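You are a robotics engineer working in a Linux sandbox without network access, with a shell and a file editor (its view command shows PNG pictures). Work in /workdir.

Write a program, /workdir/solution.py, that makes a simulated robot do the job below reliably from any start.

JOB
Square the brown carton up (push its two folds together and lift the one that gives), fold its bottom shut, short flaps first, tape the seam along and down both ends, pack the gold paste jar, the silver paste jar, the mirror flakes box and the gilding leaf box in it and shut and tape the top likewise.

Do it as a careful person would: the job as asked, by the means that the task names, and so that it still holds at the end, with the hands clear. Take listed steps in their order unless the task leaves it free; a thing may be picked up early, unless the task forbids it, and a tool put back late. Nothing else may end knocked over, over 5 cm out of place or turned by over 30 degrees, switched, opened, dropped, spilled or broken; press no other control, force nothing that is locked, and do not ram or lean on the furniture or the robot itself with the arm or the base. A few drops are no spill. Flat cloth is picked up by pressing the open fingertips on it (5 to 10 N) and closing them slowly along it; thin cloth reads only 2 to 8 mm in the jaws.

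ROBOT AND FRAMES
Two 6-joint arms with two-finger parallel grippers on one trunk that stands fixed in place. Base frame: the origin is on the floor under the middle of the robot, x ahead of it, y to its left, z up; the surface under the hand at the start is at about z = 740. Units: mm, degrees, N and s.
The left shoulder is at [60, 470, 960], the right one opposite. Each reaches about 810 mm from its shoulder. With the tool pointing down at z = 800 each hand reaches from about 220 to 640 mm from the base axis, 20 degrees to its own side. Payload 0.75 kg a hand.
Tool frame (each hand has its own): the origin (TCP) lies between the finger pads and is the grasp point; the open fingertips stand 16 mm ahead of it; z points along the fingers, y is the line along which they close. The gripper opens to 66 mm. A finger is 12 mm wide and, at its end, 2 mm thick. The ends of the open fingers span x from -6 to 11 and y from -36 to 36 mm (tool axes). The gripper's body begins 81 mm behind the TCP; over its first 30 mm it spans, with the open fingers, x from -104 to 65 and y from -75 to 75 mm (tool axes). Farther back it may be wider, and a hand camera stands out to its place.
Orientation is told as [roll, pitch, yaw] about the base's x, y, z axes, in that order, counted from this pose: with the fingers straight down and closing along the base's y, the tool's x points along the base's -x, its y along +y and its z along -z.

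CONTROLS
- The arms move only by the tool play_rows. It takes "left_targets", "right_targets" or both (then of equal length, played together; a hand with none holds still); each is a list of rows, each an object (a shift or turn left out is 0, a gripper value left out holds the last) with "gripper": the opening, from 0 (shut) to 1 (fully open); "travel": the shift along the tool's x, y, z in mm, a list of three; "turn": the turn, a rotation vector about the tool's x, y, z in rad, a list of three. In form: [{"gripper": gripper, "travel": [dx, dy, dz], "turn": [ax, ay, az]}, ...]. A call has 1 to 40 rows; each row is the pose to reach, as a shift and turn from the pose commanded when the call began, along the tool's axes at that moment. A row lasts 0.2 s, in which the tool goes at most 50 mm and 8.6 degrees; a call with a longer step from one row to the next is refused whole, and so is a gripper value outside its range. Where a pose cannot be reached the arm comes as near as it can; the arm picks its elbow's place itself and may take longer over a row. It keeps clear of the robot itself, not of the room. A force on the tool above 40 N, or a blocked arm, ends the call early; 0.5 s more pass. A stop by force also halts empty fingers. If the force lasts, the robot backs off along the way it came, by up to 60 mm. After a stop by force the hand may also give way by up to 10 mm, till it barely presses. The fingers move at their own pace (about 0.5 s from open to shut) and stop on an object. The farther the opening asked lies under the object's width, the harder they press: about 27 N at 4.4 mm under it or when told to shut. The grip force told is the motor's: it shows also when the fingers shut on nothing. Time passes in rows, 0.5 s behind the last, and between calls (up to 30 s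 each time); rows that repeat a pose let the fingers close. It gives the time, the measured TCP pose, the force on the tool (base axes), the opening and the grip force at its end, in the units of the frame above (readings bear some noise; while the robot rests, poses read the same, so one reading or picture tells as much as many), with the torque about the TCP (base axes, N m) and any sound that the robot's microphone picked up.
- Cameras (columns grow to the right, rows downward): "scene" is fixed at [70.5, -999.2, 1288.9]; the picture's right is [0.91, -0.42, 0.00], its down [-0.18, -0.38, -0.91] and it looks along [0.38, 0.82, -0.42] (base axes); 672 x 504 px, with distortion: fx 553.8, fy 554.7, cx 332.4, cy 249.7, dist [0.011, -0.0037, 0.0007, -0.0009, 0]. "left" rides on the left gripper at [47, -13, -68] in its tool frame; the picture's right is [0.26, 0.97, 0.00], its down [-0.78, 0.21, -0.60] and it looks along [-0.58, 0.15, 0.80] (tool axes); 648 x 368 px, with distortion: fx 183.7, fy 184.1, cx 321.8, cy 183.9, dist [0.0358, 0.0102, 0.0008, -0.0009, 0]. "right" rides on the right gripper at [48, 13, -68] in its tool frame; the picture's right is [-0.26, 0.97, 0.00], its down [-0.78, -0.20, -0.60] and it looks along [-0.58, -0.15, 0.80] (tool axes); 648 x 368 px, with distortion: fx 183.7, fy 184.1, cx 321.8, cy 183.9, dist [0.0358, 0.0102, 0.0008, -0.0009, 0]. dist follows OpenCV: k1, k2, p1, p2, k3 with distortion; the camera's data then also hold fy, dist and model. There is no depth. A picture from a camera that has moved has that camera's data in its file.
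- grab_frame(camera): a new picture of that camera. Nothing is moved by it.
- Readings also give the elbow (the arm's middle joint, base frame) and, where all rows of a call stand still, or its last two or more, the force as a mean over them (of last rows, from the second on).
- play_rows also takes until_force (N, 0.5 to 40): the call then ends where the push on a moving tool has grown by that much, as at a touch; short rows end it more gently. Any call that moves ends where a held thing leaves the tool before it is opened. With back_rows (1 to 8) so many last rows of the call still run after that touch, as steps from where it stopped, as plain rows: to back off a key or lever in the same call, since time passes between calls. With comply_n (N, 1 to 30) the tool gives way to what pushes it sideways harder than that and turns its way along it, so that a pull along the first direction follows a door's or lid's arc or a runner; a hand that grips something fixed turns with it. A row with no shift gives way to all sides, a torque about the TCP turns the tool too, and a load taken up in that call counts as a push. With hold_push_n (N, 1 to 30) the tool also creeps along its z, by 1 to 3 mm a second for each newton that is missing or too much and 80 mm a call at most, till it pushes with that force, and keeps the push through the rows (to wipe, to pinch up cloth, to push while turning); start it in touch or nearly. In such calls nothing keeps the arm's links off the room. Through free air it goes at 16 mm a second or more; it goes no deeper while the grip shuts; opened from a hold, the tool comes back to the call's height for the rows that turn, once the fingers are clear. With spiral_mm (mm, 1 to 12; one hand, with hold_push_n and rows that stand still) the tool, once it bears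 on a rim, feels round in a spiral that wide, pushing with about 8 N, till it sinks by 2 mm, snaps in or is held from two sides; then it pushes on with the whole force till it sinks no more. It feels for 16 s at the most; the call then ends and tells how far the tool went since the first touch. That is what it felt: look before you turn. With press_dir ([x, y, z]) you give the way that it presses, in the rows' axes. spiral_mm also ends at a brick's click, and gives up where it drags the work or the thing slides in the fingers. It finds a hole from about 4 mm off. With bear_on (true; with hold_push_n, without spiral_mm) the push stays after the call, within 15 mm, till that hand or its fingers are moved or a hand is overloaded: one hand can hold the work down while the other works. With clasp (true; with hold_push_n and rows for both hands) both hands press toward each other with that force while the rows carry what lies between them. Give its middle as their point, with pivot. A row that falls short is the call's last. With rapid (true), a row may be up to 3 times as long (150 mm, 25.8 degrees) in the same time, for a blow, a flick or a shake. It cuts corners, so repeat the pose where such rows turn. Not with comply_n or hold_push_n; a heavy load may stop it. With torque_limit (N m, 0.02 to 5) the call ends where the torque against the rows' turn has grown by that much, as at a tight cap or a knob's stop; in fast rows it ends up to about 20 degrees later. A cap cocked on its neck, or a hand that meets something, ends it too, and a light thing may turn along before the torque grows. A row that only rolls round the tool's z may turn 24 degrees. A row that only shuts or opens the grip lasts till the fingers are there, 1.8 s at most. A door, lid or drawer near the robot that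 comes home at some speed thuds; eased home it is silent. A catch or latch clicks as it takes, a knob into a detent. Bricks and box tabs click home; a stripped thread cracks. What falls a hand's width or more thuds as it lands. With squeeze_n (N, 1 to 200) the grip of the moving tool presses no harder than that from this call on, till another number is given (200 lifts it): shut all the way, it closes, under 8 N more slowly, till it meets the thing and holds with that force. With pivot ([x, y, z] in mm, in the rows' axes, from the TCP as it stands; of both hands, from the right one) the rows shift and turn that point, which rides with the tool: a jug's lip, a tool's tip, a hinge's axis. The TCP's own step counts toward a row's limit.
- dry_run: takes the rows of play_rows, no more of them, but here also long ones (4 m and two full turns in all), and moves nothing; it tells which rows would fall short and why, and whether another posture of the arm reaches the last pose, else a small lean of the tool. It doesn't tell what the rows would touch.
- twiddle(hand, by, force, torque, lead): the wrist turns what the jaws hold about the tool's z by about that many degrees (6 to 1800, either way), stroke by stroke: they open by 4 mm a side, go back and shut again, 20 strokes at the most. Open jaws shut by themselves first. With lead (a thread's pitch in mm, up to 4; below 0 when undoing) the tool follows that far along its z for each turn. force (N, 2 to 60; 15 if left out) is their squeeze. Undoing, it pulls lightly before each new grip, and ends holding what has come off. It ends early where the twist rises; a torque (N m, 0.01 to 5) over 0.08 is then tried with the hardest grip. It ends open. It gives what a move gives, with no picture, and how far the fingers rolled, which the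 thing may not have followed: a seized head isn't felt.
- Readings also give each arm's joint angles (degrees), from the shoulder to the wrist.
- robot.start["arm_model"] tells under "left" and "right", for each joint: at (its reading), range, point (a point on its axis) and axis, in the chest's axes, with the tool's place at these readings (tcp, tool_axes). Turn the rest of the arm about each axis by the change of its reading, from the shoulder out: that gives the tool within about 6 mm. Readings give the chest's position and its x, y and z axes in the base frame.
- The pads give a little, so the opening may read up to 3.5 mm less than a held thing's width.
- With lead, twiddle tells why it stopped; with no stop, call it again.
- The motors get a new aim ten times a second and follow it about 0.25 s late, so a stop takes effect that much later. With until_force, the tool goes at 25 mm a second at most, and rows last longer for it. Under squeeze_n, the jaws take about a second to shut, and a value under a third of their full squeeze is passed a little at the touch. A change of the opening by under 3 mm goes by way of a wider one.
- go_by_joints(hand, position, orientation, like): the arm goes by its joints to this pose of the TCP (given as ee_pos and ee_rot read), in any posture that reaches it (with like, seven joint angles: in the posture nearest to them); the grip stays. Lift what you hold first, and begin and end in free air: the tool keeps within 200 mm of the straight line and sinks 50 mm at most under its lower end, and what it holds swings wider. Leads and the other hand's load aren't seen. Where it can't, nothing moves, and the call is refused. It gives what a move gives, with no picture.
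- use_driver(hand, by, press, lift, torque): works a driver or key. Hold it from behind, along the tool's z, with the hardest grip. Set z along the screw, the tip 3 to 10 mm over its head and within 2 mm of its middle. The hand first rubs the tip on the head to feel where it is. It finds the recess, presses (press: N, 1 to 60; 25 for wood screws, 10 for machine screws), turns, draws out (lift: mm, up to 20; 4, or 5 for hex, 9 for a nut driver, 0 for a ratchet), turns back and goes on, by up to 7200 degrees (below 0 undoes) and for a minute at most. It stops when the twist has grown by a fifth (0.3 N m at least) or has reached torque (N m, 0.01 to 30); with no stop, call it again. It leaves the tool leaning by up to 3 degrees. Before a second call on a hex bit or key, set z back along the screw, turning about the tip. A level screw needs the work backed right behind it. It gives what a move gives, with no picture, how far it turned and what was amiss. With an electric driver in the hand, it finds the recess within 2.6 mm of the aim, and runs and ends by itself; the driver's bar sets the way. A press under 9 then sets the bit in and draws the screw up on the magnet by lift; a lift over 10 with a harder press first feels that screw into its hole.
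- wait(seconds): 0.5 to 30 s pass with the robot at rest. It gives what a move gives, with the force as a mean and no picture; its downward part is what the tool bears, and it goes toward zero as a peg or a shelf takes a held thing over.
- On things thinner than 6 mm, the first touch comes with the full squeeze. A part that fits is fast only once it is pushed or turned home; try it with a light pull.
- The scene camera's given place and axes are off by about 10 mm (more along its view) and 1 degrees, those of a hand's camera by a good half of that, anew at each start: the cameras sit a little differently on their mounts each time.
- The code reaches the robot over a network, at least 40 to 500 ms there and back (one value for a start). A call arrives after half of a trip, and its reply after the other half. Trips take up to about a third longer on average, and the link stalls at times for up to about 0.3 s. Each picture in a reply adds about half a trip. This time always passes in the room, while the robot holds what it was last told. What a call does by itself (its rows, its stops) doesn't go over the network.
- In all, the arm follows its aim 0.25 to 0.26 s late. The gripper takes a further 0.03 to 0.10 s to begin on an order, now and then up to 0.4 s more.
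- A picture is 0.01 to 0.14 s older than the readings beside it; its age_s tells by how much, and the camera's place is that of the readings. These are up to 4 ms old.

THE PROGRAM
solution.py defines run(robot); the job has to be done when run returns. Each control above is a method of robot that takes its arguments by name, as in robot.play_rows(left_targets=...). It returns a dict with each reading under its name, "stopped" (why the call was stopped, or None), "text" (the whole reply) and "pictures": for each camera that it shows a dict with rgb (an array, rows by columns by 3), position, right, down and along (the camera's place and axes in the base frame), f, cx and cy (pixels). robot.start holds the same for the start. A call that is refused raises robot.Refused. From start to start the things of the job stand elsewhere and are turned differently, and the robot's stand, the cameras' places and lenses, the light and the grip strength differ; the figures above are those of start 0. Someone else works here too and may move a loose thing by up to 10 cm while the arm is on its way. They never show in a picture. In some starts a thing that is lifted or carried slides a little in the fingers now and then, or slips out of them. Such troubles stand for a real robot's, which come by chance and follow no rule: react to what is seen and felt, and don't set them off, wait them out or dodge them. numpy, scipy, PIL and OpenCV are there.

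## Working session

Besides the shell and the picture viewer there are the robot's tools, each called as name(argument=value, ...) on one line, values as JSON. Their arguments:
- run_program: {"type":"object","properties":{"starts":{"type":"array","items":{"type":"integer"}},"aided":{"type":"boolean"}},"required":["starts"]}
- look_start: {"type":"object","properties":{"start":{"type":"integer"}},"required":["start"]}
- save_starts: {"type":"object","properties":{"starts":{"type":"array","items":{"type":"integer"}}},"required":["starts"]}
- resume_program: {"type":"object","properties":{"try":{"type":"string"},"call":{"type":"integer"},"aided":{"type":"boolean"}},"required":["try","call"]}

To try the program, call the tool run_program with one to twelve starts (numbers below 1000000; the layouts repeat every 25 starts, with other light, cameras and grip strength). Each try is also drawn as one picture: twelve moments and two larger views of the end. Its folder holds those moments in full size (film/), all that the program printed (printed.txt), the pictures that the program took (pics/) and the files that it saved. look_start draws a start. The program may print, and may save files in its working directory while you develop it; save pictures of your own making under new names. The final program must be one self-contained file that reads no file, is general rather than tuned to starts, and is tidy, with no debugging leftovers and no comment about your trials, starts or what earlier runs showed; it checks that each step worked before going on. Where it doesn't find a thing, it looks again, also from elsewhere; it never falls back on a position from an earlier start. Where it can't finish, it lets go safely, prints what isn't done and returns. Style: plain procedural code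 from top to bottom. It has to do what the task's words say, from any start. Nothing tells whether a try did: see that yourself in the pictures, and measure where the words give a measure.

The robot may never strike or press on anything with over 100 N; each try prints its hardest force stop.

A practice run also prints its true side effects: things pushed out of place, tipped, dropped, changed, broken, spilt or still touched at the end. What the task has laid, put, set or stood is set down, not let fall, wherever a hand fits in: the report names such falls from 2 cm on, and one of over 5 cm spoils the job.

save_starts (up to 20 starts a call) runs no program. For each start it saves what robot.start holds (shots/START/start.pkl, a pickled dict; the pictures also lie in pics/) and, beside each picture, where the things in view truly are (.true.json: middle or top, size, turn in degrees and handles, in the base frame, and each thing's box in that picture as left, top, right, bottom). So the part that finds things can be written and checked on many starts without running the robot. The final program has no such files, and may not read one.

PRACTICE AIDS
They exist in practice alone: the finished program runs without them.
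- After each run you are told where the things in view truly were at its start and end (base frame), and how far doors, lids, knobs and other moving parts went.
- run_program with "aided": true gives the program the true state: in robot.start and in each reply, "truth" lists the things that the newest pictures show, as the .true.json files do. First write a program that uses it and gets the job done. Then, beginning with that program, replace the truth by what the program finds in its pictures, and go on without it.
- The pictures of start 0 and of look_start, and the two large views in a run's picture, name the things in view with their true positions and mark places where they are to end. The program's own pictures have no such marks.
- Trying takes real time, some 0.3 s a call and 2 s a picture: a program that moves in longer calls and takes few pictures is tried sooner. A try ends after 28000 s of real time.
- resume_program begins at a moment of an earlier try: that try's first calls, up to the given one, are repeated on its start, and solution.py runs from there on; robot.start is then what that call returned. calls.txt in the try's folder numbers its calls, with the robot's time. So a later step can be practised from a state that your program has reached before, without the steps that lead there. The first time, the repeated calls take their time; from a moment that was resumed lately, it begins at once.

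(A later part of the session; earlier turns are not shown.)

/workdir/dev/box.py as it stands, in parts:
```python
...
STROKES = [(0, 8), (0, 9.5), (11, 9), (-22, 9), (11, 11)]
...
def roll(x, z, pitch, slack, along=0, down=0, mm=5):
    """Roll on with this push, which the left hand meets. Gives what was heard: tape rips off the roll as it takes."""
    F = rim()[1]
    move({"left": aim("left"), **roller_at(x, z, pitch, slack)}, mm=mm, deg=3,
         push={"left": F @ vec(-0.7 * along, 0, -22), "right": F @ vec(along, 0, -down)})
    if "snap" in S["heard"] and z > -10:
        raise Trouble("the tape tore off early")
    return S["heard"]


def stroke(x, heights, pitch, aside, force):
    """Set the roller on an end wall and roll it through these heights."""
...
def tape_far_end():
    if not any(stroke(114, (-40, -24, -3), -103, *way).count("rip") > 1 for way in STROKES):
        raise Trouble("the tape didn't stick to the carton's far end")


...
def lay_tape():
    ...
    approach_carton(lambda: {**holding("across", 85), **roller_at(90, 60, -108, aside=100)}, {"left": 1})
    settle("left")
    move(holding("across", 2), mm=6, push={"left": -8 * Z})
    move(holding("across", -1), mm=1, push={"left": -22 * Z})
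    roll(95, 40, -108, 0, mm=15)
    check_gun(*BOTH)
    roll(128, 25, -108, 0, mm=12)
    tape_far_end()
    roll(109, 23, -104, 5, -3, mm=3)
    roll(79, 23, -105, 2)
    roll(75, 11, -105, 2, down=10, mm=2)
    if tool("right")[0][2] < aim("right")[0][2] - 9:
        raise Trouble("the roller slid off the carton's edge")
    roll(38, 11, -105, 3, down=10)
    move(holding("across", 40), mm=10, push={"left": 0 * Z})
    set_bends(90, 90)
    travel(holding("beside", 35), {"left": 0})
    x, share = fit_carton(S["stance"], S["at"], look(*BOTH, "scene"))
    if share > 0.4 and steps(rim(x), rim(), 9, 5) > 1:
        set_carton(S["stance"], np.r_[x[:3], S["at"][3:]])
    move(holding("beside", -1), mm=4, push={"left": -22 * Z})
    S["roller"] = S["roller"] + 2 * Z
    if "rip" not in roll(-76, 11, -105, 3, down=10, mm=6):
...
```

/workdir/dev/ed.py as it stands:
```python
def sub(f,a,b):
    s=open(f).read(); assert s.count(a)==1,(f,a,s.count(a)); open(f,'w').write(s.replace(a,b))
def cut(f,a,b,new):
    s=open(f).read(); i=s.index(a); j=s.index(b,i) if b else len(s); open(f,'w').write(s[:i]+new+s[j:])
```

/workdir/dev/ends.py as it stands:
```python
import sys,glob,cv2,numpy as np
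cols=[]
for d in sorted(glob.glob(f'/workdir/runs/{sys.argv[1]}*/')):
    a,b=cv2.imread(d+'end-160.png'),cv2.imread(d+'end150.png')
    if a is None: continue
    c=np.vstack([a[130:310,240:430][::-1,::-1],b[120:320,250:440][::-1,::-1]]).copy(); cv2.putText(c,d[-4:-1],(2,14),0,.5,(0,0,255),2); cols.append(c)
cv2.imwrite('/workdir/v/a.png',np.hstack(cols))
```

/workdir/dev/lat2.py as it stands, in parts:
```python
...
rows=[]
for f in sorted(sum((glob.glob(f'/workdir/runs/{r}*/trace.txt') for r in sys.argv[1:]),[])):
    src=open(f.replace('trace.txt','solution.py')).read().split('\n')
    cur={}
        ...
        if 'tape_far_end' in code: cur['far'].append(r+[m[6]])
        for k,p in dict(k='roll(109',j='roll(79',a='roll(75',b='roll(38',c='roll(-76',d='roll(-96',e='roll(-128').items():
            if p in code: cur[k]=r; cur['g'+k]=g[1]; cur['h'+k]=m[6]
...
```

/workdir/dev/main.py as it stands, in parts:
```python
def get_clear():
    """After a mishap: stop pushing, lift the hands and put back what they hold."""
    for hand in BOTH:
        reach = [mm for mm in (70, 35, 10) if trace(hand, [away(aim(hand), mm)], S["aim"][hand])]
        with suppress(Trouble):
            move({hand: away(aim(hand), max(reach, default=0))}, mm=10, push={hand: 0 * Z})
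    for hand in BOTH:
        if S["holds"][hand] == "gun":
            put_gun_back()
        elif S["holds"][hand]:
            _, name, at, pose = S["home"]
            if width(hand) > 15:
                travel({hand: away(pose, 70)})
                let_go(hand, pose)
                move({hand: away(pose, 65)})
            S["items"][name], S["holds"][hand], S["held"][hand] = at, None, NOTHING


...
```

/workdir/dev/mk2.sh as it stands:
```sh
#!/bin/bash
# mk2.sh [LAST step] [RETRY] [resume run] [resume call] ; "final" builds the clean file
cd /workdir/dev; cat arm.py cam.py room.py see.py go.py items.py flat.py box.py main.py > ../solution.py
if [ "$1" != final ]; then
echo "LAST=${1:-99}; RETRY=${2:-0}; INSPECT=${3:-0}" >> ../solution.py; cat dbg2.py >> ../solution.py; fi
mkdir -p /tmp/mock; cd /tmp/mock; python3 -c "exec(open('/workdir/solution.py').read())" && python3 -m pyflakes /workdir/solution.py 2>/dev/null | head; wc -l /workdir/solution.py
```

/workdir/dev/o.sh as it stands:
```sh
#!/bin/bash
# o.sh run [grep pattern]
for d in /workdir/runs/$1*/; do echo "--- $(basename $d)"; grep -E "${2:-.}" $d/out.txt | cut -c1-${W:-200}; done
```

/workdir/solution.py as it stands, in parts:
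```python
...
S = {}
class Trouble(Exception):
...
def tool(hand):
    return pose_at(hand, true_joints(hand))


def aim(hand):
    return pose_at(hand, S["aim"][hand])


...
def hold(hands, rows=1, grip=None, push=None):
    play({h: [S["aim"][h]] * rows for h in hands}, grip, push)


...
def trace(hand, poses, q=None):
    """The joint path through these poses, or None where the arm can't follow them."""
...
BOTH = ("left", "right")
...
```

```bash
cd /workdir/dev; python3 - <<'E'
exec(open('ed.py').read())
f='box.py'
sub(f,'''    if not any(stroke(114, (-40, -24, -3), -103, *way).count("rip") > 1 for way in STROKES):
        raise Trouble("the tape didn't stick to the carton's far end")
''','''    for aside, force in STROKES:
        low = stroke(114, (-40, -24), -103, aside, force).count("rip")
        high = roll(114, -3, -103, 6, -force).count("rip")
        if low == 1 and not high:
            high = roll(114, 8, -103, 6, -force).count("rip")
        if low + high > 1:
            return
    raise Trouble("the tape didn't stick to the carton's far end")
''')
sub(f,'''    roll(109, 23, -104, 5, -3, mm=3)
    roll(79, 23, -105, 2)
    roll(75, 11, -105, 2, down=10, mm=2)
    if tool("right")[0][2] < aim("right")[0][2] - 9:
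        raise Trouble("the roller slid off the carton's edge")
    roll(38, 11, -105, 3, down=10)
''','''    roll(109, 30, -104, 5, -3, mm=3)
    roll(80, 30, -105, 2)
    roll(77, 11, -105, 2, down=10, mm=2)
    roll(38, 11, -105, 3, down=10)
''')
sub(f,'''        raise Trouble("the tape tore off early")
''','''        raise Trouble("the tape tore off early")
    if down and x > 0 and tool("right")[0][2] < aim("right")[0][2] - 11:
        raise Trouble("the roller slid off the carton's edge")
''')
sub('main.py','''    """After a mishap: stop pushing, lift the hands and put back what they hold."""
    for hand in BOTH:
''','''    """After a mishap: stop pushing, lift the hands, a laden one first, and put back what they hold."""
    for hand in sorted(BOTH, key=lambda h: not S["holds"][h]):
''')
import re,glob
Z=[]
for f in sorted(glob.glob('/workdir/runs/05[89]*/trace.txt')+glob.glob('/workdir/runs/06[0-69]*/trace.txt')):
    src=open(f.replace('trace.txt','solution.py')).read().split('\n')
    for l in open(f):
        m=re.match(r'#(\d+) \d+s tape>lay_tape:(\d+) L.*R\[.*?\]e\[(.*?)\]',l)
        if m and 'roll(38' in src[int(m[2])-1]: Z.append(int(m[3].split()[2]))
print(sorted(Z)[:12])
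E
sed -i "s/j='roll(79',a='roll(75'/j='roll(80',a='roll(77'/" lat2.py; ./mk2.sh 99 1 1
```

```text
[-20, -4, -3, -3, -2, -2, -1, -1, -1, -1, -1, -1]
2171 /workdir/solution.py
```

run_program(starts=[318,343,342,302,305,310,311,312], aided=true)

```text
start 318: the program ran to its end; ended at 998 s after 582 calls; force stops 0; side effects: none; picture: runs/070_start318/film.png
truly, at the start (base frame, mm): gold paste jar middle [350.0, -65.0, 758.0], turned 168.0 degrees; brown carton inside top [397.0, -302.0, 813.0], turned -62.0 degrees; silver paste jar middle [467.0, -95.0, 758.0], turned 41.0 degrees; mirror flakes box middle [619.0, -156.0, 757.0], turned -67.0 degrees; gilding leaf box middle [578.0, 51.0, 754.0], turned -100.0 degrees; brown carton back bottom flap middle [426.0, -445.0, 751.0], turned to 0.0 degrees (shut 90.0, open 0.0); brown carton front bottom flap middle [360.0, -322.0, 742.0], turned to 0.0 degrees (shut 90.0, open 0.0); brown carton right bottom flap middle [444.0, -470.0, 744.0], turned to -0.0 degrees (shut 90.0, open 0.0); brown carton left bottom flap middle [349.0, -294.0, 748.0], turned to 0.0 degrees (shut 90.0, open 0.0); brown carton back wall middle [498.0, -407.0, 751.0], turned to 178.0 degrees (shut 90.0, open 0.0); brown carton left wall middle [417.0, -257.0, 748.0], turned to 2.0 degrees (shut 90.0, open 0.0); brown carton back top flap middle [569.0, -368.0, 751.0], turned to 0.0 degrees (shut 90.0, open 0.0); brown carton left top flap middle [485.0, -220.0, 748.0], turned to 0.0 degrees (shut 90.0, open 0.0); red tape gun middle [510.0, -608.0, 769.0], turned 15.0 degrees
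truly, at the end (base frame, mm): brown carton middle [391.0, 37.0, 787.0], turned -15.0 degrees; brown carton left wall middle [273.0, -5.0, 787.0], turned to 90.5 degrees (shut 90.0, open 0.0); brown carton left top flap middle [308.0, -15.0, 829.0], turned to 90.0 degrees (shut 90.0, open 0.0); brown carton back top flap middle [361.0, -67.0, 833.0], turned to 90.1 degrees (shut 90.0, open 0.0); brown carton front top flap middle [382.0, 3.0, 833.0], turned to 90.3 degrees (shut 90.0, open 0.0); brown carton back wall middle [352.0, -101.0, 787.0], turned to 89.5 degrees (shut 90.0, open 0.0); brown carton back bottom flap middle [361.0, -67.0, 742.0], turned to 90.0 degrees (shut 90.0, open 0.0); brown carton right wall middle [470.0, -59.0, 787.0], turned to 90.5 degrees (shut 90.0, open 0.0)
truly, parts that move: brown carton back bottom flap turns from 90 (shut) to 0 (open) degrees: 0 at the start, -10.5 to 90.4 on the way, 90 at the end; brown carton front bottom flap turns from 90 (shut) to 0 (open) degrees: 0 at the start, -2 to 90.5 on the way, 90 at the end; brown carton right bottom flap turns from 90 (shut) to 0 (open) degrees: -0 at the start, -0 to 155 on the way, 89.7 at the end; brown carton left bottom flap turns from 90 (shut) to 0 (open) degrees: 0 at the start, 0 to 152.8 on the way, 89.7 at the end; brown carton back wall turns from 90 (shut) to 0 (open) degrees: 178 at the start, 45 to 178 on the way, 89.5 at the end; brown carton left wall turns from 90 (shut) to 0 (open) degrees: 2 at the start, 2 to 135 on the way, 90.5 at the end; brown carton back top flap turns from 90 (shut) to 0 (open) degrees: 0 at the start, -99.4 to 90.3 on the way, 90.1 at the end; brown carton left top flap turns from 90 (shut) to 0 (open) degrees: 0 at the start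, 0 to 127 on the way, 90 at the end

start 343: the program ran to its end; ended at 1146 s after 556 calls; force stops 0; side effects: none; picture: runs/070_start343/film.png
truly, at the start (base frame, mm): gold paste jar middle [350.0, -65.0, 758.0], turned 168.0 degrees; brown carton inside top [397.0, -302.0, 813.0], turned -62.0 degrees; silver paste jar middle [467.0, -95.0, 758.0], turned 41.0 degrees; mirror flakes box middle [619.0, -156.0, 757.0], turned -67.0 degrees; gilding leaf box middle [578.0, 51.0, 754.0], turned -100.0 degrees; brown carton front bottom flap middle [360.0, -322.0, 742.0], turned to 0.0 degrees (shut 90.0, open 0.0); brown carton left bottom flap middle [349.0, -294.0, 748.0], turned to 0.0 degrees (shut 90.0, open 0.0); brown carton back bottom flap middle [426.0, -445.0, 751.0], turned to 0.0 degrees (shut 90.0, open 0.0); brown carton left wall middle [417.0, -257.0, 748.0], turned to 2.0 degrees (shut 90.0, open 0.0); brown carton right bottom flap middle [444.0, -470.0, 744.0], turned to -0.0 degrees (shut 90.0, open 0.0); brown carton back wall middle [498.0, -407.0, 751.0], turned to 178.0 degrees (shut 90.0, open 0.0); brown carton left top flap middle [485.0, -220.0, 748.0], turned to 0.0 degrees (shut 90.0, open 0.0); brown carton front top flap middle [503.0, -245.0, 742.0], turned to 0.0 degrees (shut 90.0, open 0.0); brown carton back top flap middle [569.0, -368.0, 751.0], turned to 0.0 degrees (shut 90.0, open 0.0); brown carton right top flap middle [580.0, -397.0, 744.0], turned to -0.0 degrees (shut 90.0, open 0.0); red tape gun middle [510.0, -608.0, 769.0], turned 15.0 degrees
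truly, at the end (base frame, mm): brown carton middle [383.0, 36.0, 787.0], turned -11.0 degrees; brown carton left wall middle [269.0, -16.0, 787.0], turned to 90.4 degrees (shut 90.0, open 0.0); brown carton left top flap middle [304.0, -23.0, 829.0], turned to 90.0 degrees (shut 90.0, open 0.0); brown carton back top flap middle [362.0, -70.0, 833.0], turned to 90.1 degrees (shut 90.0, open 0.0); brown carton front top flap middle [376.0, 1.0, 833.0], turned to 90.3 degrees (shut 90.0, open 0.0); brown carton back wall middle [355.0, -105.0, 787.0], turned to 89.6 degrees (shut 90.0, open 0.0); brown carton right wall middle [469.0, -53.0, 787.0], turned to 90.4 degrees (shut 90.0, open 0.0)
truly, parts that move: brown carton front bottom flap turns from 90 (shut) to 0 (open) degrees: 0 at the start, 0 to 90.4 on the way, 90 at the end; brown carton left bottom flap turns from 90 (shut) to 0 (open) degrees: 0 at the start, 0 to 152.5 on the way, 89.7 at the end; brown carton back bottom flap turns from 90 (shut) to 0 (open) degrees: 0 at the start, -9.7 to 90.4 on the way, 90 at the end; brown carton left wall turns from 90 (shut) to 0 (open) degrees: 2 at the start, 2 to 135 on the way, 90.4 at the end; brown carton right bottom flap turns from 90 (shut) to 0 (open) degrees: -0 at the start, -0 to 152.7 on the way, 89.7 at the end; brown carton back wall turns from 90 (shut) to 0 (open) degrees: 178 at the start, 45 to 178 on the way, 89.6 at the end; brown carton left top flap turns from 90 (shut) to 0 (open) degrees: 0 at the start, 0 to 128.6 on the way, 90 at the end; brown carton front top flap turns from 90 (shut) to 0 (open) degrees: 0 at the start, -96.8 to 90.3 on the way, 90.3 at the end

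start 342: the program ran to its end; ended at 1202 s after 607 calls; force stops 0; side effects: none; picture: runs/070_start342/film.png
truly, at the start (base frame, mm): gold paste jar middle [606.0, 37.0, 758.0], turned -129.0 degrees; brown carton inside top [372.0, -270.0, 813.0], turned -60.0 degrees; silver paste jar middle [477.0, 50.0, 758.0], turned -117.0 degrees; mirror flakes box middle [387.0, 71.0, 757.0], turned -84.0 degrees; gilding leaf box middle [432.0, -75.0, 754.0], turned 170.0 degrees; brown carton back wall middle [476.0, -372.0, 751.0], turned to 178.0 degrees (shut 90.0, open 0.0); brown carton left wall middle [392.0, -225.0, 748.0], turned to 2.0 degrees (shut 90.0, open 0.0); brown carton back bottom flap middle [406.0, -412.0, 751.0], turned to 0.0 degrees (shut 90.0, open 0.0); brown carton back top flap middle [547.0, -332.0, 751.0], turned to 0.0 degrees (shut 90.0, open 0.0); brown carton right wall middle [491.0, -398.0, 744.0], turned to 2.0 degrees (shut 90.0, open 0.0); brown carton front bottom flap middle [336.0, -291.0, 742.0], turned to 0.0 degrees (shut 90.0, open 0.0); brown carton left bottom flap middle [325.0, -263.0, 748.0], turned to 0.0 degrees (shut 90.0, open 0.0); brown carton front top flap middle [477.0, -210.0, 742.0], turned to 0.0 degrees (shut 90.0, open 0.0); brown carton left top flap middle [459.0, -186.0, 748.0], turned to 0.0 degrees (shut 90.0, open 0.0); brown carton right bottom flap middle [424.0, -437.0, 744.0], turned to -0.0 degrees (shut 90.0, open 0.0); brown carton right top flap middle [558.0, -360.0, 744.0], turned to -0.0 degrees (shut 90.0, open 0.0)
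truly, at the end (base frame, mm): brown carton middle [398.0, 37.0, 787.0], turned -14.0 degrees; brown carton left wall middle [282.0, -8.0, 787.0], turned to 89.7 degrees (shut 90.0, open 0.0); brown carton left top flap middle [316.0, -16.0, 829.0], turned to 90.0 degrees (shut 90.0, open 0.0); brown carton back top flap middle [372.0, -68.0, 833.0], turned to 90.1 degrees (shut 90.0, open 0.0); brown carton front top flap middle [389.0, 3.0, 833.0], turned to 90.3 degrees (shut 90.0, open 0.0); brown carton back wall middle [363.0, -102.0, 787.0], turned to 90.3 degrees (shut 90.0, open 0.0); brown carton back bottom flap middle [372.0, -68.0, 742.0], turned to 90.0 degrees (shut 90.0, open 0.0); brown carton right top flap middle [445.0, -49.0, 829.0], turned to 90.0 degrees (shut 90.0, open 0.0); brown carton right wall middle [479.0, -57.0, 787.0], turned to 89.7 degrees (shut 90.0, open 0.0)
truly, parts that move: brown carton back wall turns from 90 (shut) to 0 (open) degrees: 178 at the start, 45 to 178 on the way, 90.3 at the end; brown carton left wall turns from 90 (shut) to 0 (open) degrees: 2 at the start, 2 to 135 on the way, 89.7 at the end; brown carton back bottom flap turns from 90 (shut) to 0 (open) degrees: 0 at the start, -9.8 to 90.4 on the way, 90 at the end; brown carton back top flap turns from 90 (shut) to 0 (open) degrees: 0 at the start, -97.8 to 90.3 on the way, 90.1 at the end; brown carton right wall turns from 90 (shut) to 0 (open) degrees: 2 at the start, 2 to 135 on the way, 89.7 at the end; brown carton front bottom flap turns from 90 (shut) to 0 (open) degrees: 0 at the start, 0 to 90.4 on the way, 90 at the end; brown carton left bottom flap turns from 90 (shut) to 0 (open) degrees: 0 at the start, 0 to 154 on the way, 89.7 at the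 end; brown carton front top flap turns from 90 (shut) to 0 (open) degrees: 0 at the start, -93.3 to 90.3 on the way, 90.3 at the end

start 302: the program ran to its end; ended at 859 s after 520 calls; force stops 0; side effects: none; picture: runs/070_start302/film.png
truly, at the start (base frame, mm): brown carton middle [356.0, -129.0, 742.0], turned -99.0 degrees; gold paste jar middle [399.0, 54.0, 758.0], turned 35.0 degrees; brown carton inside top [317.0, -122.0, 813.0], turned -99.0 degrees; silver paste jar middle [325.0, 143.0, 758.0], turned 152.0 degrees; mirror flakes box middle [587.0, 32.0, 757.0], turned -8.0 degrees; gilding leaf box middle [578.0, 155.0, 754.0], turned -120.0 degrees; brown carton back wall middle [333.0, -267.0, 751.0], turned to 178.0 degrees (shut 90.0, open 0.0); brown carton back top flap middle [413.0, -280.0, 751.0], turned to 0.0 degrees (shut 90.0, open 0.0); brown carton back bottom flap middle [253.0, -253.0, 751.0], turned to 0.0 degrees (shut 90.0, open 0.0); brown carton left wall middle [361.0, -99.0, 748.0], turned to 2.0 degrees (shut 90.0, open 0.0); brown carton front top flap middle [436.0, -142.0, 742.0], turned to 0.0 degrees (shut 90.0, open 0.0); brown carton left bottom flap middle [285.0, -86.0, 748.0], turned to 0.0 degrees (shut 90.0, open 0.0); brown carton left top flap middle [437.0, -112.0, 748.0], turned to 0.0 degrees (shut 90.0, open 0.0); brown carton front bottom flap middle [276.0, -115.0, 742.0], turned to 0.0 degrees (shut 90.0, open 0.0); red tape gun middle [435.0, -527.0, 769.0], turned 1.0 degrees
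truly, at the end (base frame, mm): brown carton middle [383.0, 43.0, 787.0], turned -14.0 degrees; brown carton left wall middle [266.0, -2.0, 787.0], turned to 89.9 degrees (shut 90.0, open 0.0); brown carton left top flap middle [301.0, -11.0, 829.0], turned to 90.0 degrees (shut 90.0, open 0.0); brown carton back top flap middle [356.0, -62.0, 833.0], turned to 90.1 degrees (shut 90.0, open 0.0); brown carton front top flap middle [374.0, 8.0, 833.0], turned to 90.3 degrees (shut 90.0, open 0.0); brown carton back wall middle [347.0, -97.0, 787.0], turned to 90.1 degrees (shut 90.0, open 0.0)
truly, parts that move: brown carton back wall turns from 90 (shut) to 0 (open) degrees: 178 at the start, 45 to 178 on the way, 90.1 at the end; brown carton back top flap turns from 90 (shut) to 0 (open) degrees: 0 at the start, -101.7 to 90.3 on the way, 90.1 at the end; brown carton back bottom flap turns from 90 (shut) to 0 (open) degrees: 0 at the start, -8 to 90.4 on the way, 90 at the end; brown carton left wall turns from 90 (shut) to 0 (open) degrees: 2 at the start, 2 to 135 on the way, 89.9 at the end; brown carton front top flap turns from 90 (shut) to 0 (open) degrees: 0 at the start, -94.9 to 90.3 on the way, 90.3 at the end; brown carton left bottom flap turns from 90 (shut) to 0 (open) degrees: 0 at the start, 0 to 160.4 on the way, 89.7 at the end; brown carton left top flap turns from 90 (shut) to 0 (open) degrees: 0 at the start, 0 to 127.4 on the way, 90 at the end; brown carton front bottom flap turns from 90 (shut) to 0 (open) degrees: 0 at the start, -2.3 to 90.4 on the way, 90 at the end

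start 305: the program ran to its end; ended at 935 s after 554 calls; force stops 0; side effects: none; picture: runs/070_start305/film.png
truly, at the start (base frame, mm): brown carton middle [350.0, -120.0, 742.0], turned -85.0 degrees; gold paste jar middle [514.0, 111.0, 758.0], turned 76.0 degrees; brown carton inside top [310.0, -123.0, 813.0], turned -85.0 degrees; silver paste jar middle [278.0, 116.0, 758.0], turned 64.0 degrees; mirror flakes box middle [611.0, 84.0, 757.0], turned 2.0 degrees; gilding leaf box middle [560.0, -101.0, 754.0], turned -116.0 degrees; brown carton back wall middle [362.0, -259.0, 751.0], turned to 178.0 degrees (shut 90.0, open 0.0); brown carton back bottom flap middle [281.0, -266.0, 751.0], turned to 0.0 degrees (shut 90.0, open 0.0); brown carton back top flap middle [443.0, -252.0, 751.0], turned to 0.0 degrees (shut 90.0, open 0.0); brown carton left wall middle [347.0, -90.0, 748.0], turned to 2.0 degrees (shut 90.0, open 0.0); brown carton front bottom flap middle [269.0, -126.0, 742.0], turned to 0.0 degrees (shut 90.0, open 0.0); brown carton left top flap middle [424.0, -83.0, 748.0], turned to 0.0 degrees (shut 90.0, open 0.0); brown carton front top flap middle [431.0, -113.0, 742.0], turned to 0.0 degrees (shut 90.0, open 0.0); brown carton left bottom flap middle [270.0, -96.0, 748.0], turned to 0.0 degrees (shut 90.0, open 0.0); red tape gun middle [450.0, -538.0, 769.0], turned 3.0 degrees
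truly, at the end (base frame, mm): brown carton middle [383.0, 36.0, 787.0], turned -11.0 degrees; brown carton left wall middle [270.0, -16.0, 787.0], turned to 89.9 degrees (shut 90.0, open 0.0); brown carton left top flap middle [305.0, -23.0, 829.0], turned to 90.0 degrees (shut 90.0, open 0.0); brown carton back top flap middle [363.0, -70.0, 833.0], turned to 89.9 degrees (shut 90.0, open 0.0); brown carton front top flap middle [376.0, 1.0, 833.0], turned to 90.3 degrees (shut 90.0, open 0.0); brown carton back wall middle [356.0, -106.0, 787.0], turned to 90.1 degrees (shut 90.0, open 0.0); brown carton right top flap middle [435.0, -47.0, 829.0], turned to 90.0 degrees (shut 90.0, open 0.0)
truly, parts that move: brown carton back wall turns from 90 (shut) to 0 (open) degrees: 178 at the start, 45 to 178 on the way, 90.1 at the end; brown carton back bottom flap turns from 90 (shut) to 0 (open) degrees: 0 at the start, -8 to 90.4 on the way, 90 at the end; brown carton back top flap turns from 90 (shut) to 0 (open) degrees: 0 at the start, -101.7 to 90.3 on the way, 89.9 at the end; brown carton left wall turns from 90 (shut) to 0 (open) degrees: 2 at the start, 2 to 135 on the way, 89.9 at the end; brown carton front bottom flap turns from 90 (shut) to 0 (open) degrees: 0 at the start, 0 to 90.4 on the way, 90 at the end; brown carton left top flap turns from 90 (shut) to 0 (open) degrees: 0 at the start, 0 to 131.2 on the way, 90 at the end; brown carton front top flap turns from 90 (shut) to 0 (open) degrees: 0 at the start, -96.1 to 90.3 on the way, 90.3 at the end; brown carton left bottom flap turns from 90 (shut) to 0 (open) degrees: 0 at the start, 0 to 153.9 on the way, 89.7 at the end

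start 310: the program ran to its end; ended at 940 s after 538 calls; force stops 0; side effects: none; picture: runs/070_start310/film.png
truly, at the start (base frame, mm): brown carton middle [395.0, -97.0, 742.0], turned -75.0 degrees; gold paste jar middle [622.0, 70.0, 758.0], turned -94.0 degrees; brown carton inside top [357.0, -107.0, 813.0], turned -75.0 degrees; silver paste jar middle [356.0, 73.0, 758.0], turned 31.0 degrees; mirror flakes box middle [367.0, 219.0, 757.0], turned -1.0 degrees; gilding leaf box middle [528.0, 105.0, 754.0], turned 15.0 degrees; brown carton left bottom flap middle [312.0, -88.0, 748.0], turned to 0.0 degrees (shut 90.0, open 0.0); brown carton front bottom flap middle [317.0, -118.0, 742.0], turned to 0.0 degrees (shut 90.0, open 0.0); brown carton left wall middle [387.0, -68.0, 748.0], turned to 2.0 degrees (shut 90.0, open 0.0); brown carton back bottom flap middle [353.0, -253.0, 751.0], turned to 0.0 degrees (shut 90.0, open 0.0); brown carton back wall middle [432.0, -232.0, 751.0], turned to 178.0 degrees (shut 90.0, open 0.0); brown carton left top flap middle [462.0, -47.0, 748.0], turned to 0.0 degrees (shut 90.0, open 0.0); brown carton front top flap middle [474.0, -75.0, 742.0], turned to 0.0 degrees (shut 90.0, open 0.0); brown carton back top flap middle [510.0, -210.0, 751.0], turned to 0.0 degrees (shut 90.0, open 0.0); red tape gun middle [450.0, -462.0, 769.0], turned 21.0 degrees
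truly, at the end (base frame, mm): brown carton middle [380.0, 40.0, 787.0], turned -12.0 degrees; brown carton left wall middle [265.0, -9.0, 787.0], turned to 90.3 degrees (shut 90.0, open 0.0); brown carton left top flap middle [300.0, -16.0, 829.0], turned to 90.0 degrees (shut 90.0, open 0.0); brown carton back top flap middle [357.0, -65.0, 833.0], turned to 90.1 degrees (shut 90.0, open 0.0); brown carton front top flap middle [373.0, 5.0, 833.0], turned to 90.3 degrees (shut 90.0, open 0.0); brown carton back wall middle [349.0, -100.0, 787.0], turned to 89.7 degrees (shut 90.0, open 0.0)
truly, parts that move: brown carton left bottom flap turns from 90 (shut) to 0 (open) degrees: 0 at the start, 0 to 152.2 on the way, 89.7 at the end; brown carton front bottom flap turns from 90 (shut) to 0 (open) degrees: 0 at the start, -2.6 to 90.4 on the way, 90 at the end; brown carton left wall turns from 90 (shut) to 0 (open) degrees: 2 at the start, 2 to 135 on the way, 90.3 at the end; brown carton back bottom flap turns from 90 (shut) to 0 (open) degrees: 0 at the start, -9 to 90.4 on the way, 90 at the end; brown carton back wall turns from 90 (shut) to 0 (open) degrees: 178 at the start, 45 to 178 on the way, 89.7 at the end; brown carton left top flap turns from 90 (shut) to 0 (open) degrees: 0 at the start, 0 to 127.1 on the way, 90 at the end; brown carton front top flap turns from 90 (shut) to 0 (open) degrees: 0 at the start, -92.5 to 90.3 on the way, 90.3 at the end; brown carton back top flap turns from 90 (shut) to 0 (open) degrees: 0 at the start, -98.2 to 90.3 on the way, 90.1 at the end

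start 311: the program ran to its end; ended at 924 s after 551 calls; force stops 0; side effects: none; picture: runs/070_start311/film.png
truly, at the start (base frame, mm): brown carton middle [406.0, -83.0, 742.0], turned -37.0 degrees; gold paste jar middle [437.0, 130.0, 758.0], turned -61.0 degrees; brown carton inside top [382.0, -115.0, 813.0], turned -37.0 degrees; silver paste jar middle [317.0, 242.0, 758.0], turned 62.0 degrees; mirror flakes box middle [636.0, 163.0, 757.0], turned -32.0 degrees; gilding leaf box middle [496.0, 259.0, 754.0], turned 168.0 degrees; brown carton left bottom flap middle [335.0, -127.0, 748.0], turned to 0.0 degrees (shut 90.0, open 0.0); brown carton front bottom flap middle [357.0, -148.0, 742.0], turned to 0.0 degrees (shut 90.0, open 0.0); brown carton left wall middle [382.0, -65.0, 748.0], turned to 2.0 degrees (shut 90.0, open 0.0); brown carton left top flap middle [428.0, -3.0, 748.0], turned to 0.0 degrees (shut 90.0, open 0.0); brown carton front top flap middle [455.0, -18.0, 742.0], turned to 0.0 degrees (shut 90.0, open 0.0); brown carton back bottom flap middle [469.0, -232.0, 751.0], turned to 0.0 degrees (shut 90.0, open 0.0); brown carton back wall middle [518.0, -167.0, 751.0], turned to 178.0 degrees (shut 90.0, open 0.0); brown carton right bottom flap middle [495.0, -247.0, 744.0], turned to -0.0 degrees (shut 90.0, open 0.0); brown carton back top flap middle [567.0, -102.0, 751.0], turned to 0.0 degrees (shut 90.0, open 0.0)
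truly, at the end (base frame, mm): brown carton middle [391.0, 42.0, 787.0], turned -13.0 degrees; brown carton left wall middle [276.0, -4.0, 787.0], turned to 89.7 degrees (shut 90.0, open 0.0); brown carton left top flap middle [311.0, -12.0, 829.0], turned to 90.0 degrees (shut 90.0, open 0.0); brown carton back top flap middle [367.0, -63.0, 833.0], turned to 90.1 degrees (shut 90.0, open 0.0); brown carton front top flap middle [383.0, 8.0, 833.0], turned to 90.3 degrees (shut 90.0, open 0.0); brown carton back wall middle [359.0, -98.0, 787.0], turned to 90.3 degrees (shut 90.0, open 0.0); brown carton back bottom flap middle [367.0, -63.0, 742.0], turned to 90.0 degrees (shut 90.0, open 0.0); brown carton right wall middle [474.0, -51.0, 787.0], turned to 89.7 degrees (shut 90.0, open 0.0)
truly, parts that move: brown carton left bottom flap turns from 90 (shut) to 0 (open) degrees: 0 at the start, 0 to 152.5 on the way, 89.7 at the end; brown carton front bottom flap turns from 90 (shut) to 0 (open) degrees: 0 at the start, -2.1 to 90.3 on the way, 90 at the end; brown carton left wall turns from 90 (shut) to 0 (open) degrees: 2 at the start, 2 to 135 on the way, 89.7 at the end; brown carton left top flap turns from 90 (shut) to 0 (open) degrees: 0 at the start, 0 to 124.3 on the way, 90 at the end; brown carton front top flap turns from 90 (shut) to 0 (open) degrees: 0 at the start, -92 to 90.3 on the way, 90.3 at the end; brown carton back bottom flap turns from 90 (shut) to 0 (open) degrees: 0 at the start, -10.1 to 90.4 on the way, 90 at the end; brown carton back wall turns from 90 (shut) to 0 (open) degrees: 178 at the start, 45 to 178 on the way, 90.3 at the end; brown carton right bottom flap turns from 90 (shut) to 0 (open) degrees: -0 at the start,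 -0 to 151 on the way, 89.7 at the end

start 312: the program ran to its end; ended at 924 s after 540 calls; force stops 0; side effects: none; picture: runs/070_start312/film.png
truly, at the start (base frame, mm): brown carton middle [446.0, -203.0, 742.0], turned -70.0 degrees; gold paste jar middle [365.0, 151.0, 758.0], turned 120.0 degrees; brown carton inside top [408.0, -217.0, 813.0], turned -70.0 degrees; silver paste jar middle [492.0, 133.0, 758.0], turned 171.0 degrees; mirror flakes box middle [492.0, 27.0, 757.0], turned -150.0 degrees; gilding leaf box middle [605.0, 34.0, 754.0], turned 72.0 degrees; brown carton back bottom flap middle [417.0, -363.0, 751.0], turned to 0.0 degrees (shut 90.0, open 0.0); brown carton back wall middle [493.0, -335.0, 751.0], turned to 178.0 degrees (shut 90.0, open 0.0); brown carton right bottom flap middle [430.0, -390.0, 744.0], turned to -0.0 degrees (shut 90.0, open 0.0); brown carton front bottom flap middle [369.0, -231.0, 742.0], turned to 0.0 degrees (shut 90.0, open 0.0); brown carton left bottom flap middle [363.0, -201.0, 748.0], turned to 0.0 degrees (shut 90.0, open 0.0); brown carton left wall middle [435.0, -175.0, 748.0], turned to 2.0 degrees (shut 90.0, open 0.0); brown carton back top flap middle [570.0, -307.0, 751.0], turned to 0.0 degrees (shut 90.0, open 0.0); brown carton front top flap middle [522.0, -176.0, 742.0], turned to 0.0 degrees (shut 90.0, open 0.0); brown carton left top flap middle [508.0, -149.0, 748.0], turned to 0.0 degrees (shut 90.0, open 0.0); red tape gun middle [483.0, -522.0, 769.0], turned 15.0 degrees
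truly, at the end (base frame, mm): brown carton middle [385.0, 33.0, 787.0], turned -13.0 degrees; brown carton left wall middle [268.0, -14.0, 787.0], turned to 90.8 degrees (shut 90.0, open 0.0); brown carton left top flap middle [303.0, -22.0, 829.0], turned to 90.0 degrees (shut 90.0, open 0.0); brown carton back top flap middle [358.0, -71.0, 833.0], turned to 90.2 degrees (shut 90.0, open 0.0); brown carton front top flap middle [377.0, -1.0, 833.0], turned to 90.3 degrees (shut 90.0, open 0.0); brown carton back wall middle [350.0, -106.0, 787.0], turned to 89.2 degrees (shut 90.0, open 0.0); brown carton back bottom flap middle [358.0, -71.0, 742.0], turned to 90.0 degrees (shut 90.0, open 0.0); brown carton right wall middle [467.0, -59.0, 787.0], turned to 90.8 degrees (shut 90.0, open 0.0)
truly, parts that move: brown carton back bottom flap turns from 90 (shut) to 0 (open) degrees: 0 at the start, -10.1 to 90.4 on the way, 90 at the end; brown carton back wall turns from 90 (shut) to 0 (open) degrees: 178 at the start, 45 to 178 on the way, 89.2 at the end; brown carton right bottom flap turns from 90 (shut) to 0 (open) degrees: -0 at the start, -0 to 153 on the way, 89.7 at the end; brown carton front bottom flap turns from 90 (shut) to 0 (open) degrees: 0 at the start, -1.5 to 90.4 on the way, 90 at the end; brown carton left bottom flap turns from 90 (shut) to 0 (open) degrees: 0 at the start, 0 to 151 on the way, 89.7 at the end; brown carton left wall turns from 90 (shut) to 0 (open) degrees: 2 at the start, 2 to 135 on the way, 90.8 at the end; brown carton back top flap turns from 90 (shut) to 0 (open) degrees: 0 at the start, -97.3 to 90.3 on the way, 90.2 at the end; brown carton front top flap turns from 90 (shut) to 0 (open) degrees: 0 at the start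, -97.5 to 90.3 on the way, 90.3 at the end
```

```bash
cd /workdir/dev && ./o.sh 070 'TROUBLE|STOPPED|thud|MISSING' | grep -v crease_short | uniq | head -40; python3 lat2.py 070; python3 ends.py 070
```

```text
--- 070_start302
--- 070_start305
--- 070_start310
--- 070_start311
#278 STOPPED >pack:1966 stopped in row 8 (left hand): the held thing left the tool; the commanded pose is now the measured one
#278 heard >pack:1966 thud
TROUBLE Trouble('stopped in row 8 (left hand): the held thing left the tool; the commanded pose is now the measured one') [('pack', 1966), ('travel', 923), ('play', 253)]
--- 070_start312
--- 070_start318
--- 070_start342
--- 070_start343
near, near-b, r0, b, g0, gb, ge, fit tilt, fit z, slid z
[ 2.88 -1.06 -2.25  3.94 -0.38  0.31  0.31 -0.75 -4.56 -0.69]
[5.58 5.25 9.06 3.33 1.8  0.92 1.16 1.98 4.18 5.54]
[[ 1.    0.81 -0.37  0.39 -0.53 -0.52 -0.46 -0.42  0.43  0.64]
 [ 0.81  1.   -0.29 -0.22 -0.12 -0.23 -0.22 -0.01  0.48  0.31]
 [-0.37 -0.29  1.   -0.16  0.47  0.38  0.61  0.35 -0.6  -0.65]
 [ 0.39 -0.22 -0.16  1.   -0.69 -0.51 -0.42 -0.68 -0.03  0.59]
 [-0.53 -0.12  0.47 -0.69  1.    0.87  0.81  0.95 -0.13 -0.92]]
7 [-1.17  2.  ] [ 1.59 -1.06]
9 [0.65 3.32] [-1.06 -2.98]
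z far, k x z, j x z, a x, d x, near z
[[ -20.     83.     14.     74.     17.     70.   -103.    -30.  ]
 [ -18.5    84.5    14.75   74.     18.5    70.75  -97.    -29.25]
 [ -10.     87.     22.5    77.     24.     75.    -90.    -24.5 ]
 [  -7.75  103.75   25.25   91.     26.25   88.25  -83.5   -19.75]
 [  -7.    106.     26.     94.     27.     92.    -82.    -19.  ]]
span far [35 36 37 38 38 38 39 39] span near [35 35 36 37 38 41 45 48]
far [0.09 4.81] 2.9 2.9 -4.0 8.0
b [0.36 4.18] 3.3 2.7 -4.0 7.0
c [0.47 5.64] 3.5 2.4 -4.0 6.0
d [0.35 1.99] 4.1 3.6 -7.0 7.0
near [0.65 3.32] 5.6 4.3 -11.0 10.0
{'k': 7, 'j': 0, 'a': 16, 'b': 16, 'c': 16, 'd': 10, 'e': 0} 16
far first-stroke y vs takes []
zfar slidx fitx fitrz r0z nfar
[-11.12  -3.12  -1.19  -2.06  36.62   8.94] [3.79 4.   4.33 1.82 2.87 1.82]
[ 1.    0.54  0.4   0.4   0.04 -0.08]
[np.int64(6), np.int64(6), np.int64(7), np.int64(7), np.int64(7), np.int64(8), np.int64(9), np.int64(9), np.int64(9), np.int64(10), np.int64(10), np.int64(11), np.int64(11), np.int64(11), np.int64(11), np.int64(11)]
```

View /workdir/v/a.png

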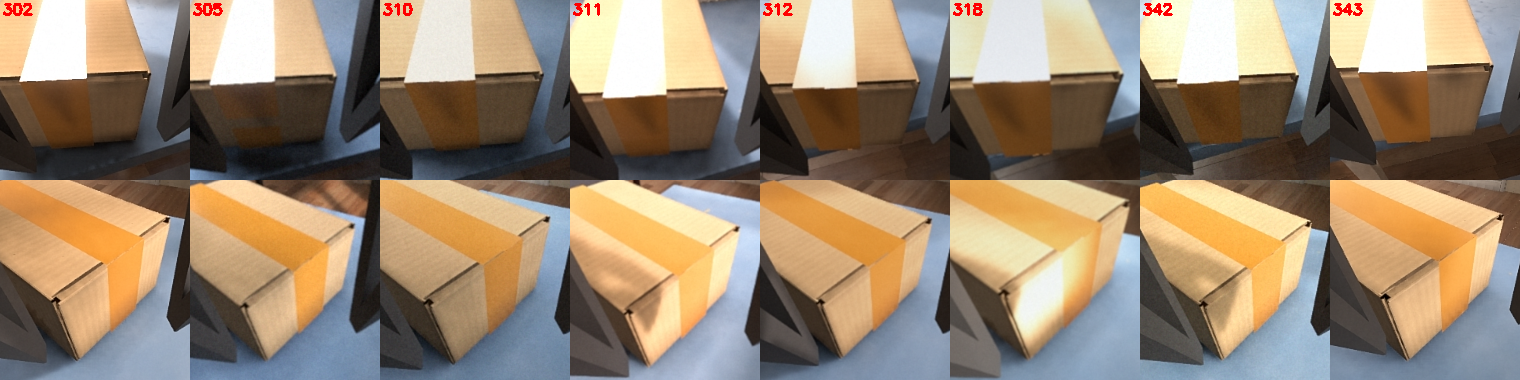

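```bash
cd /workdir/dev && ./mk2.sh final && wc -l ../solution.py && python3 -c "import ast;ast.parse(open('/workdir/solution.py').read())" && grep -nE 'truth|open\(|imwrite|save' ../solution.py | head
```

```text
2037 /workdir/solution.py
2037 ../solution.py
```

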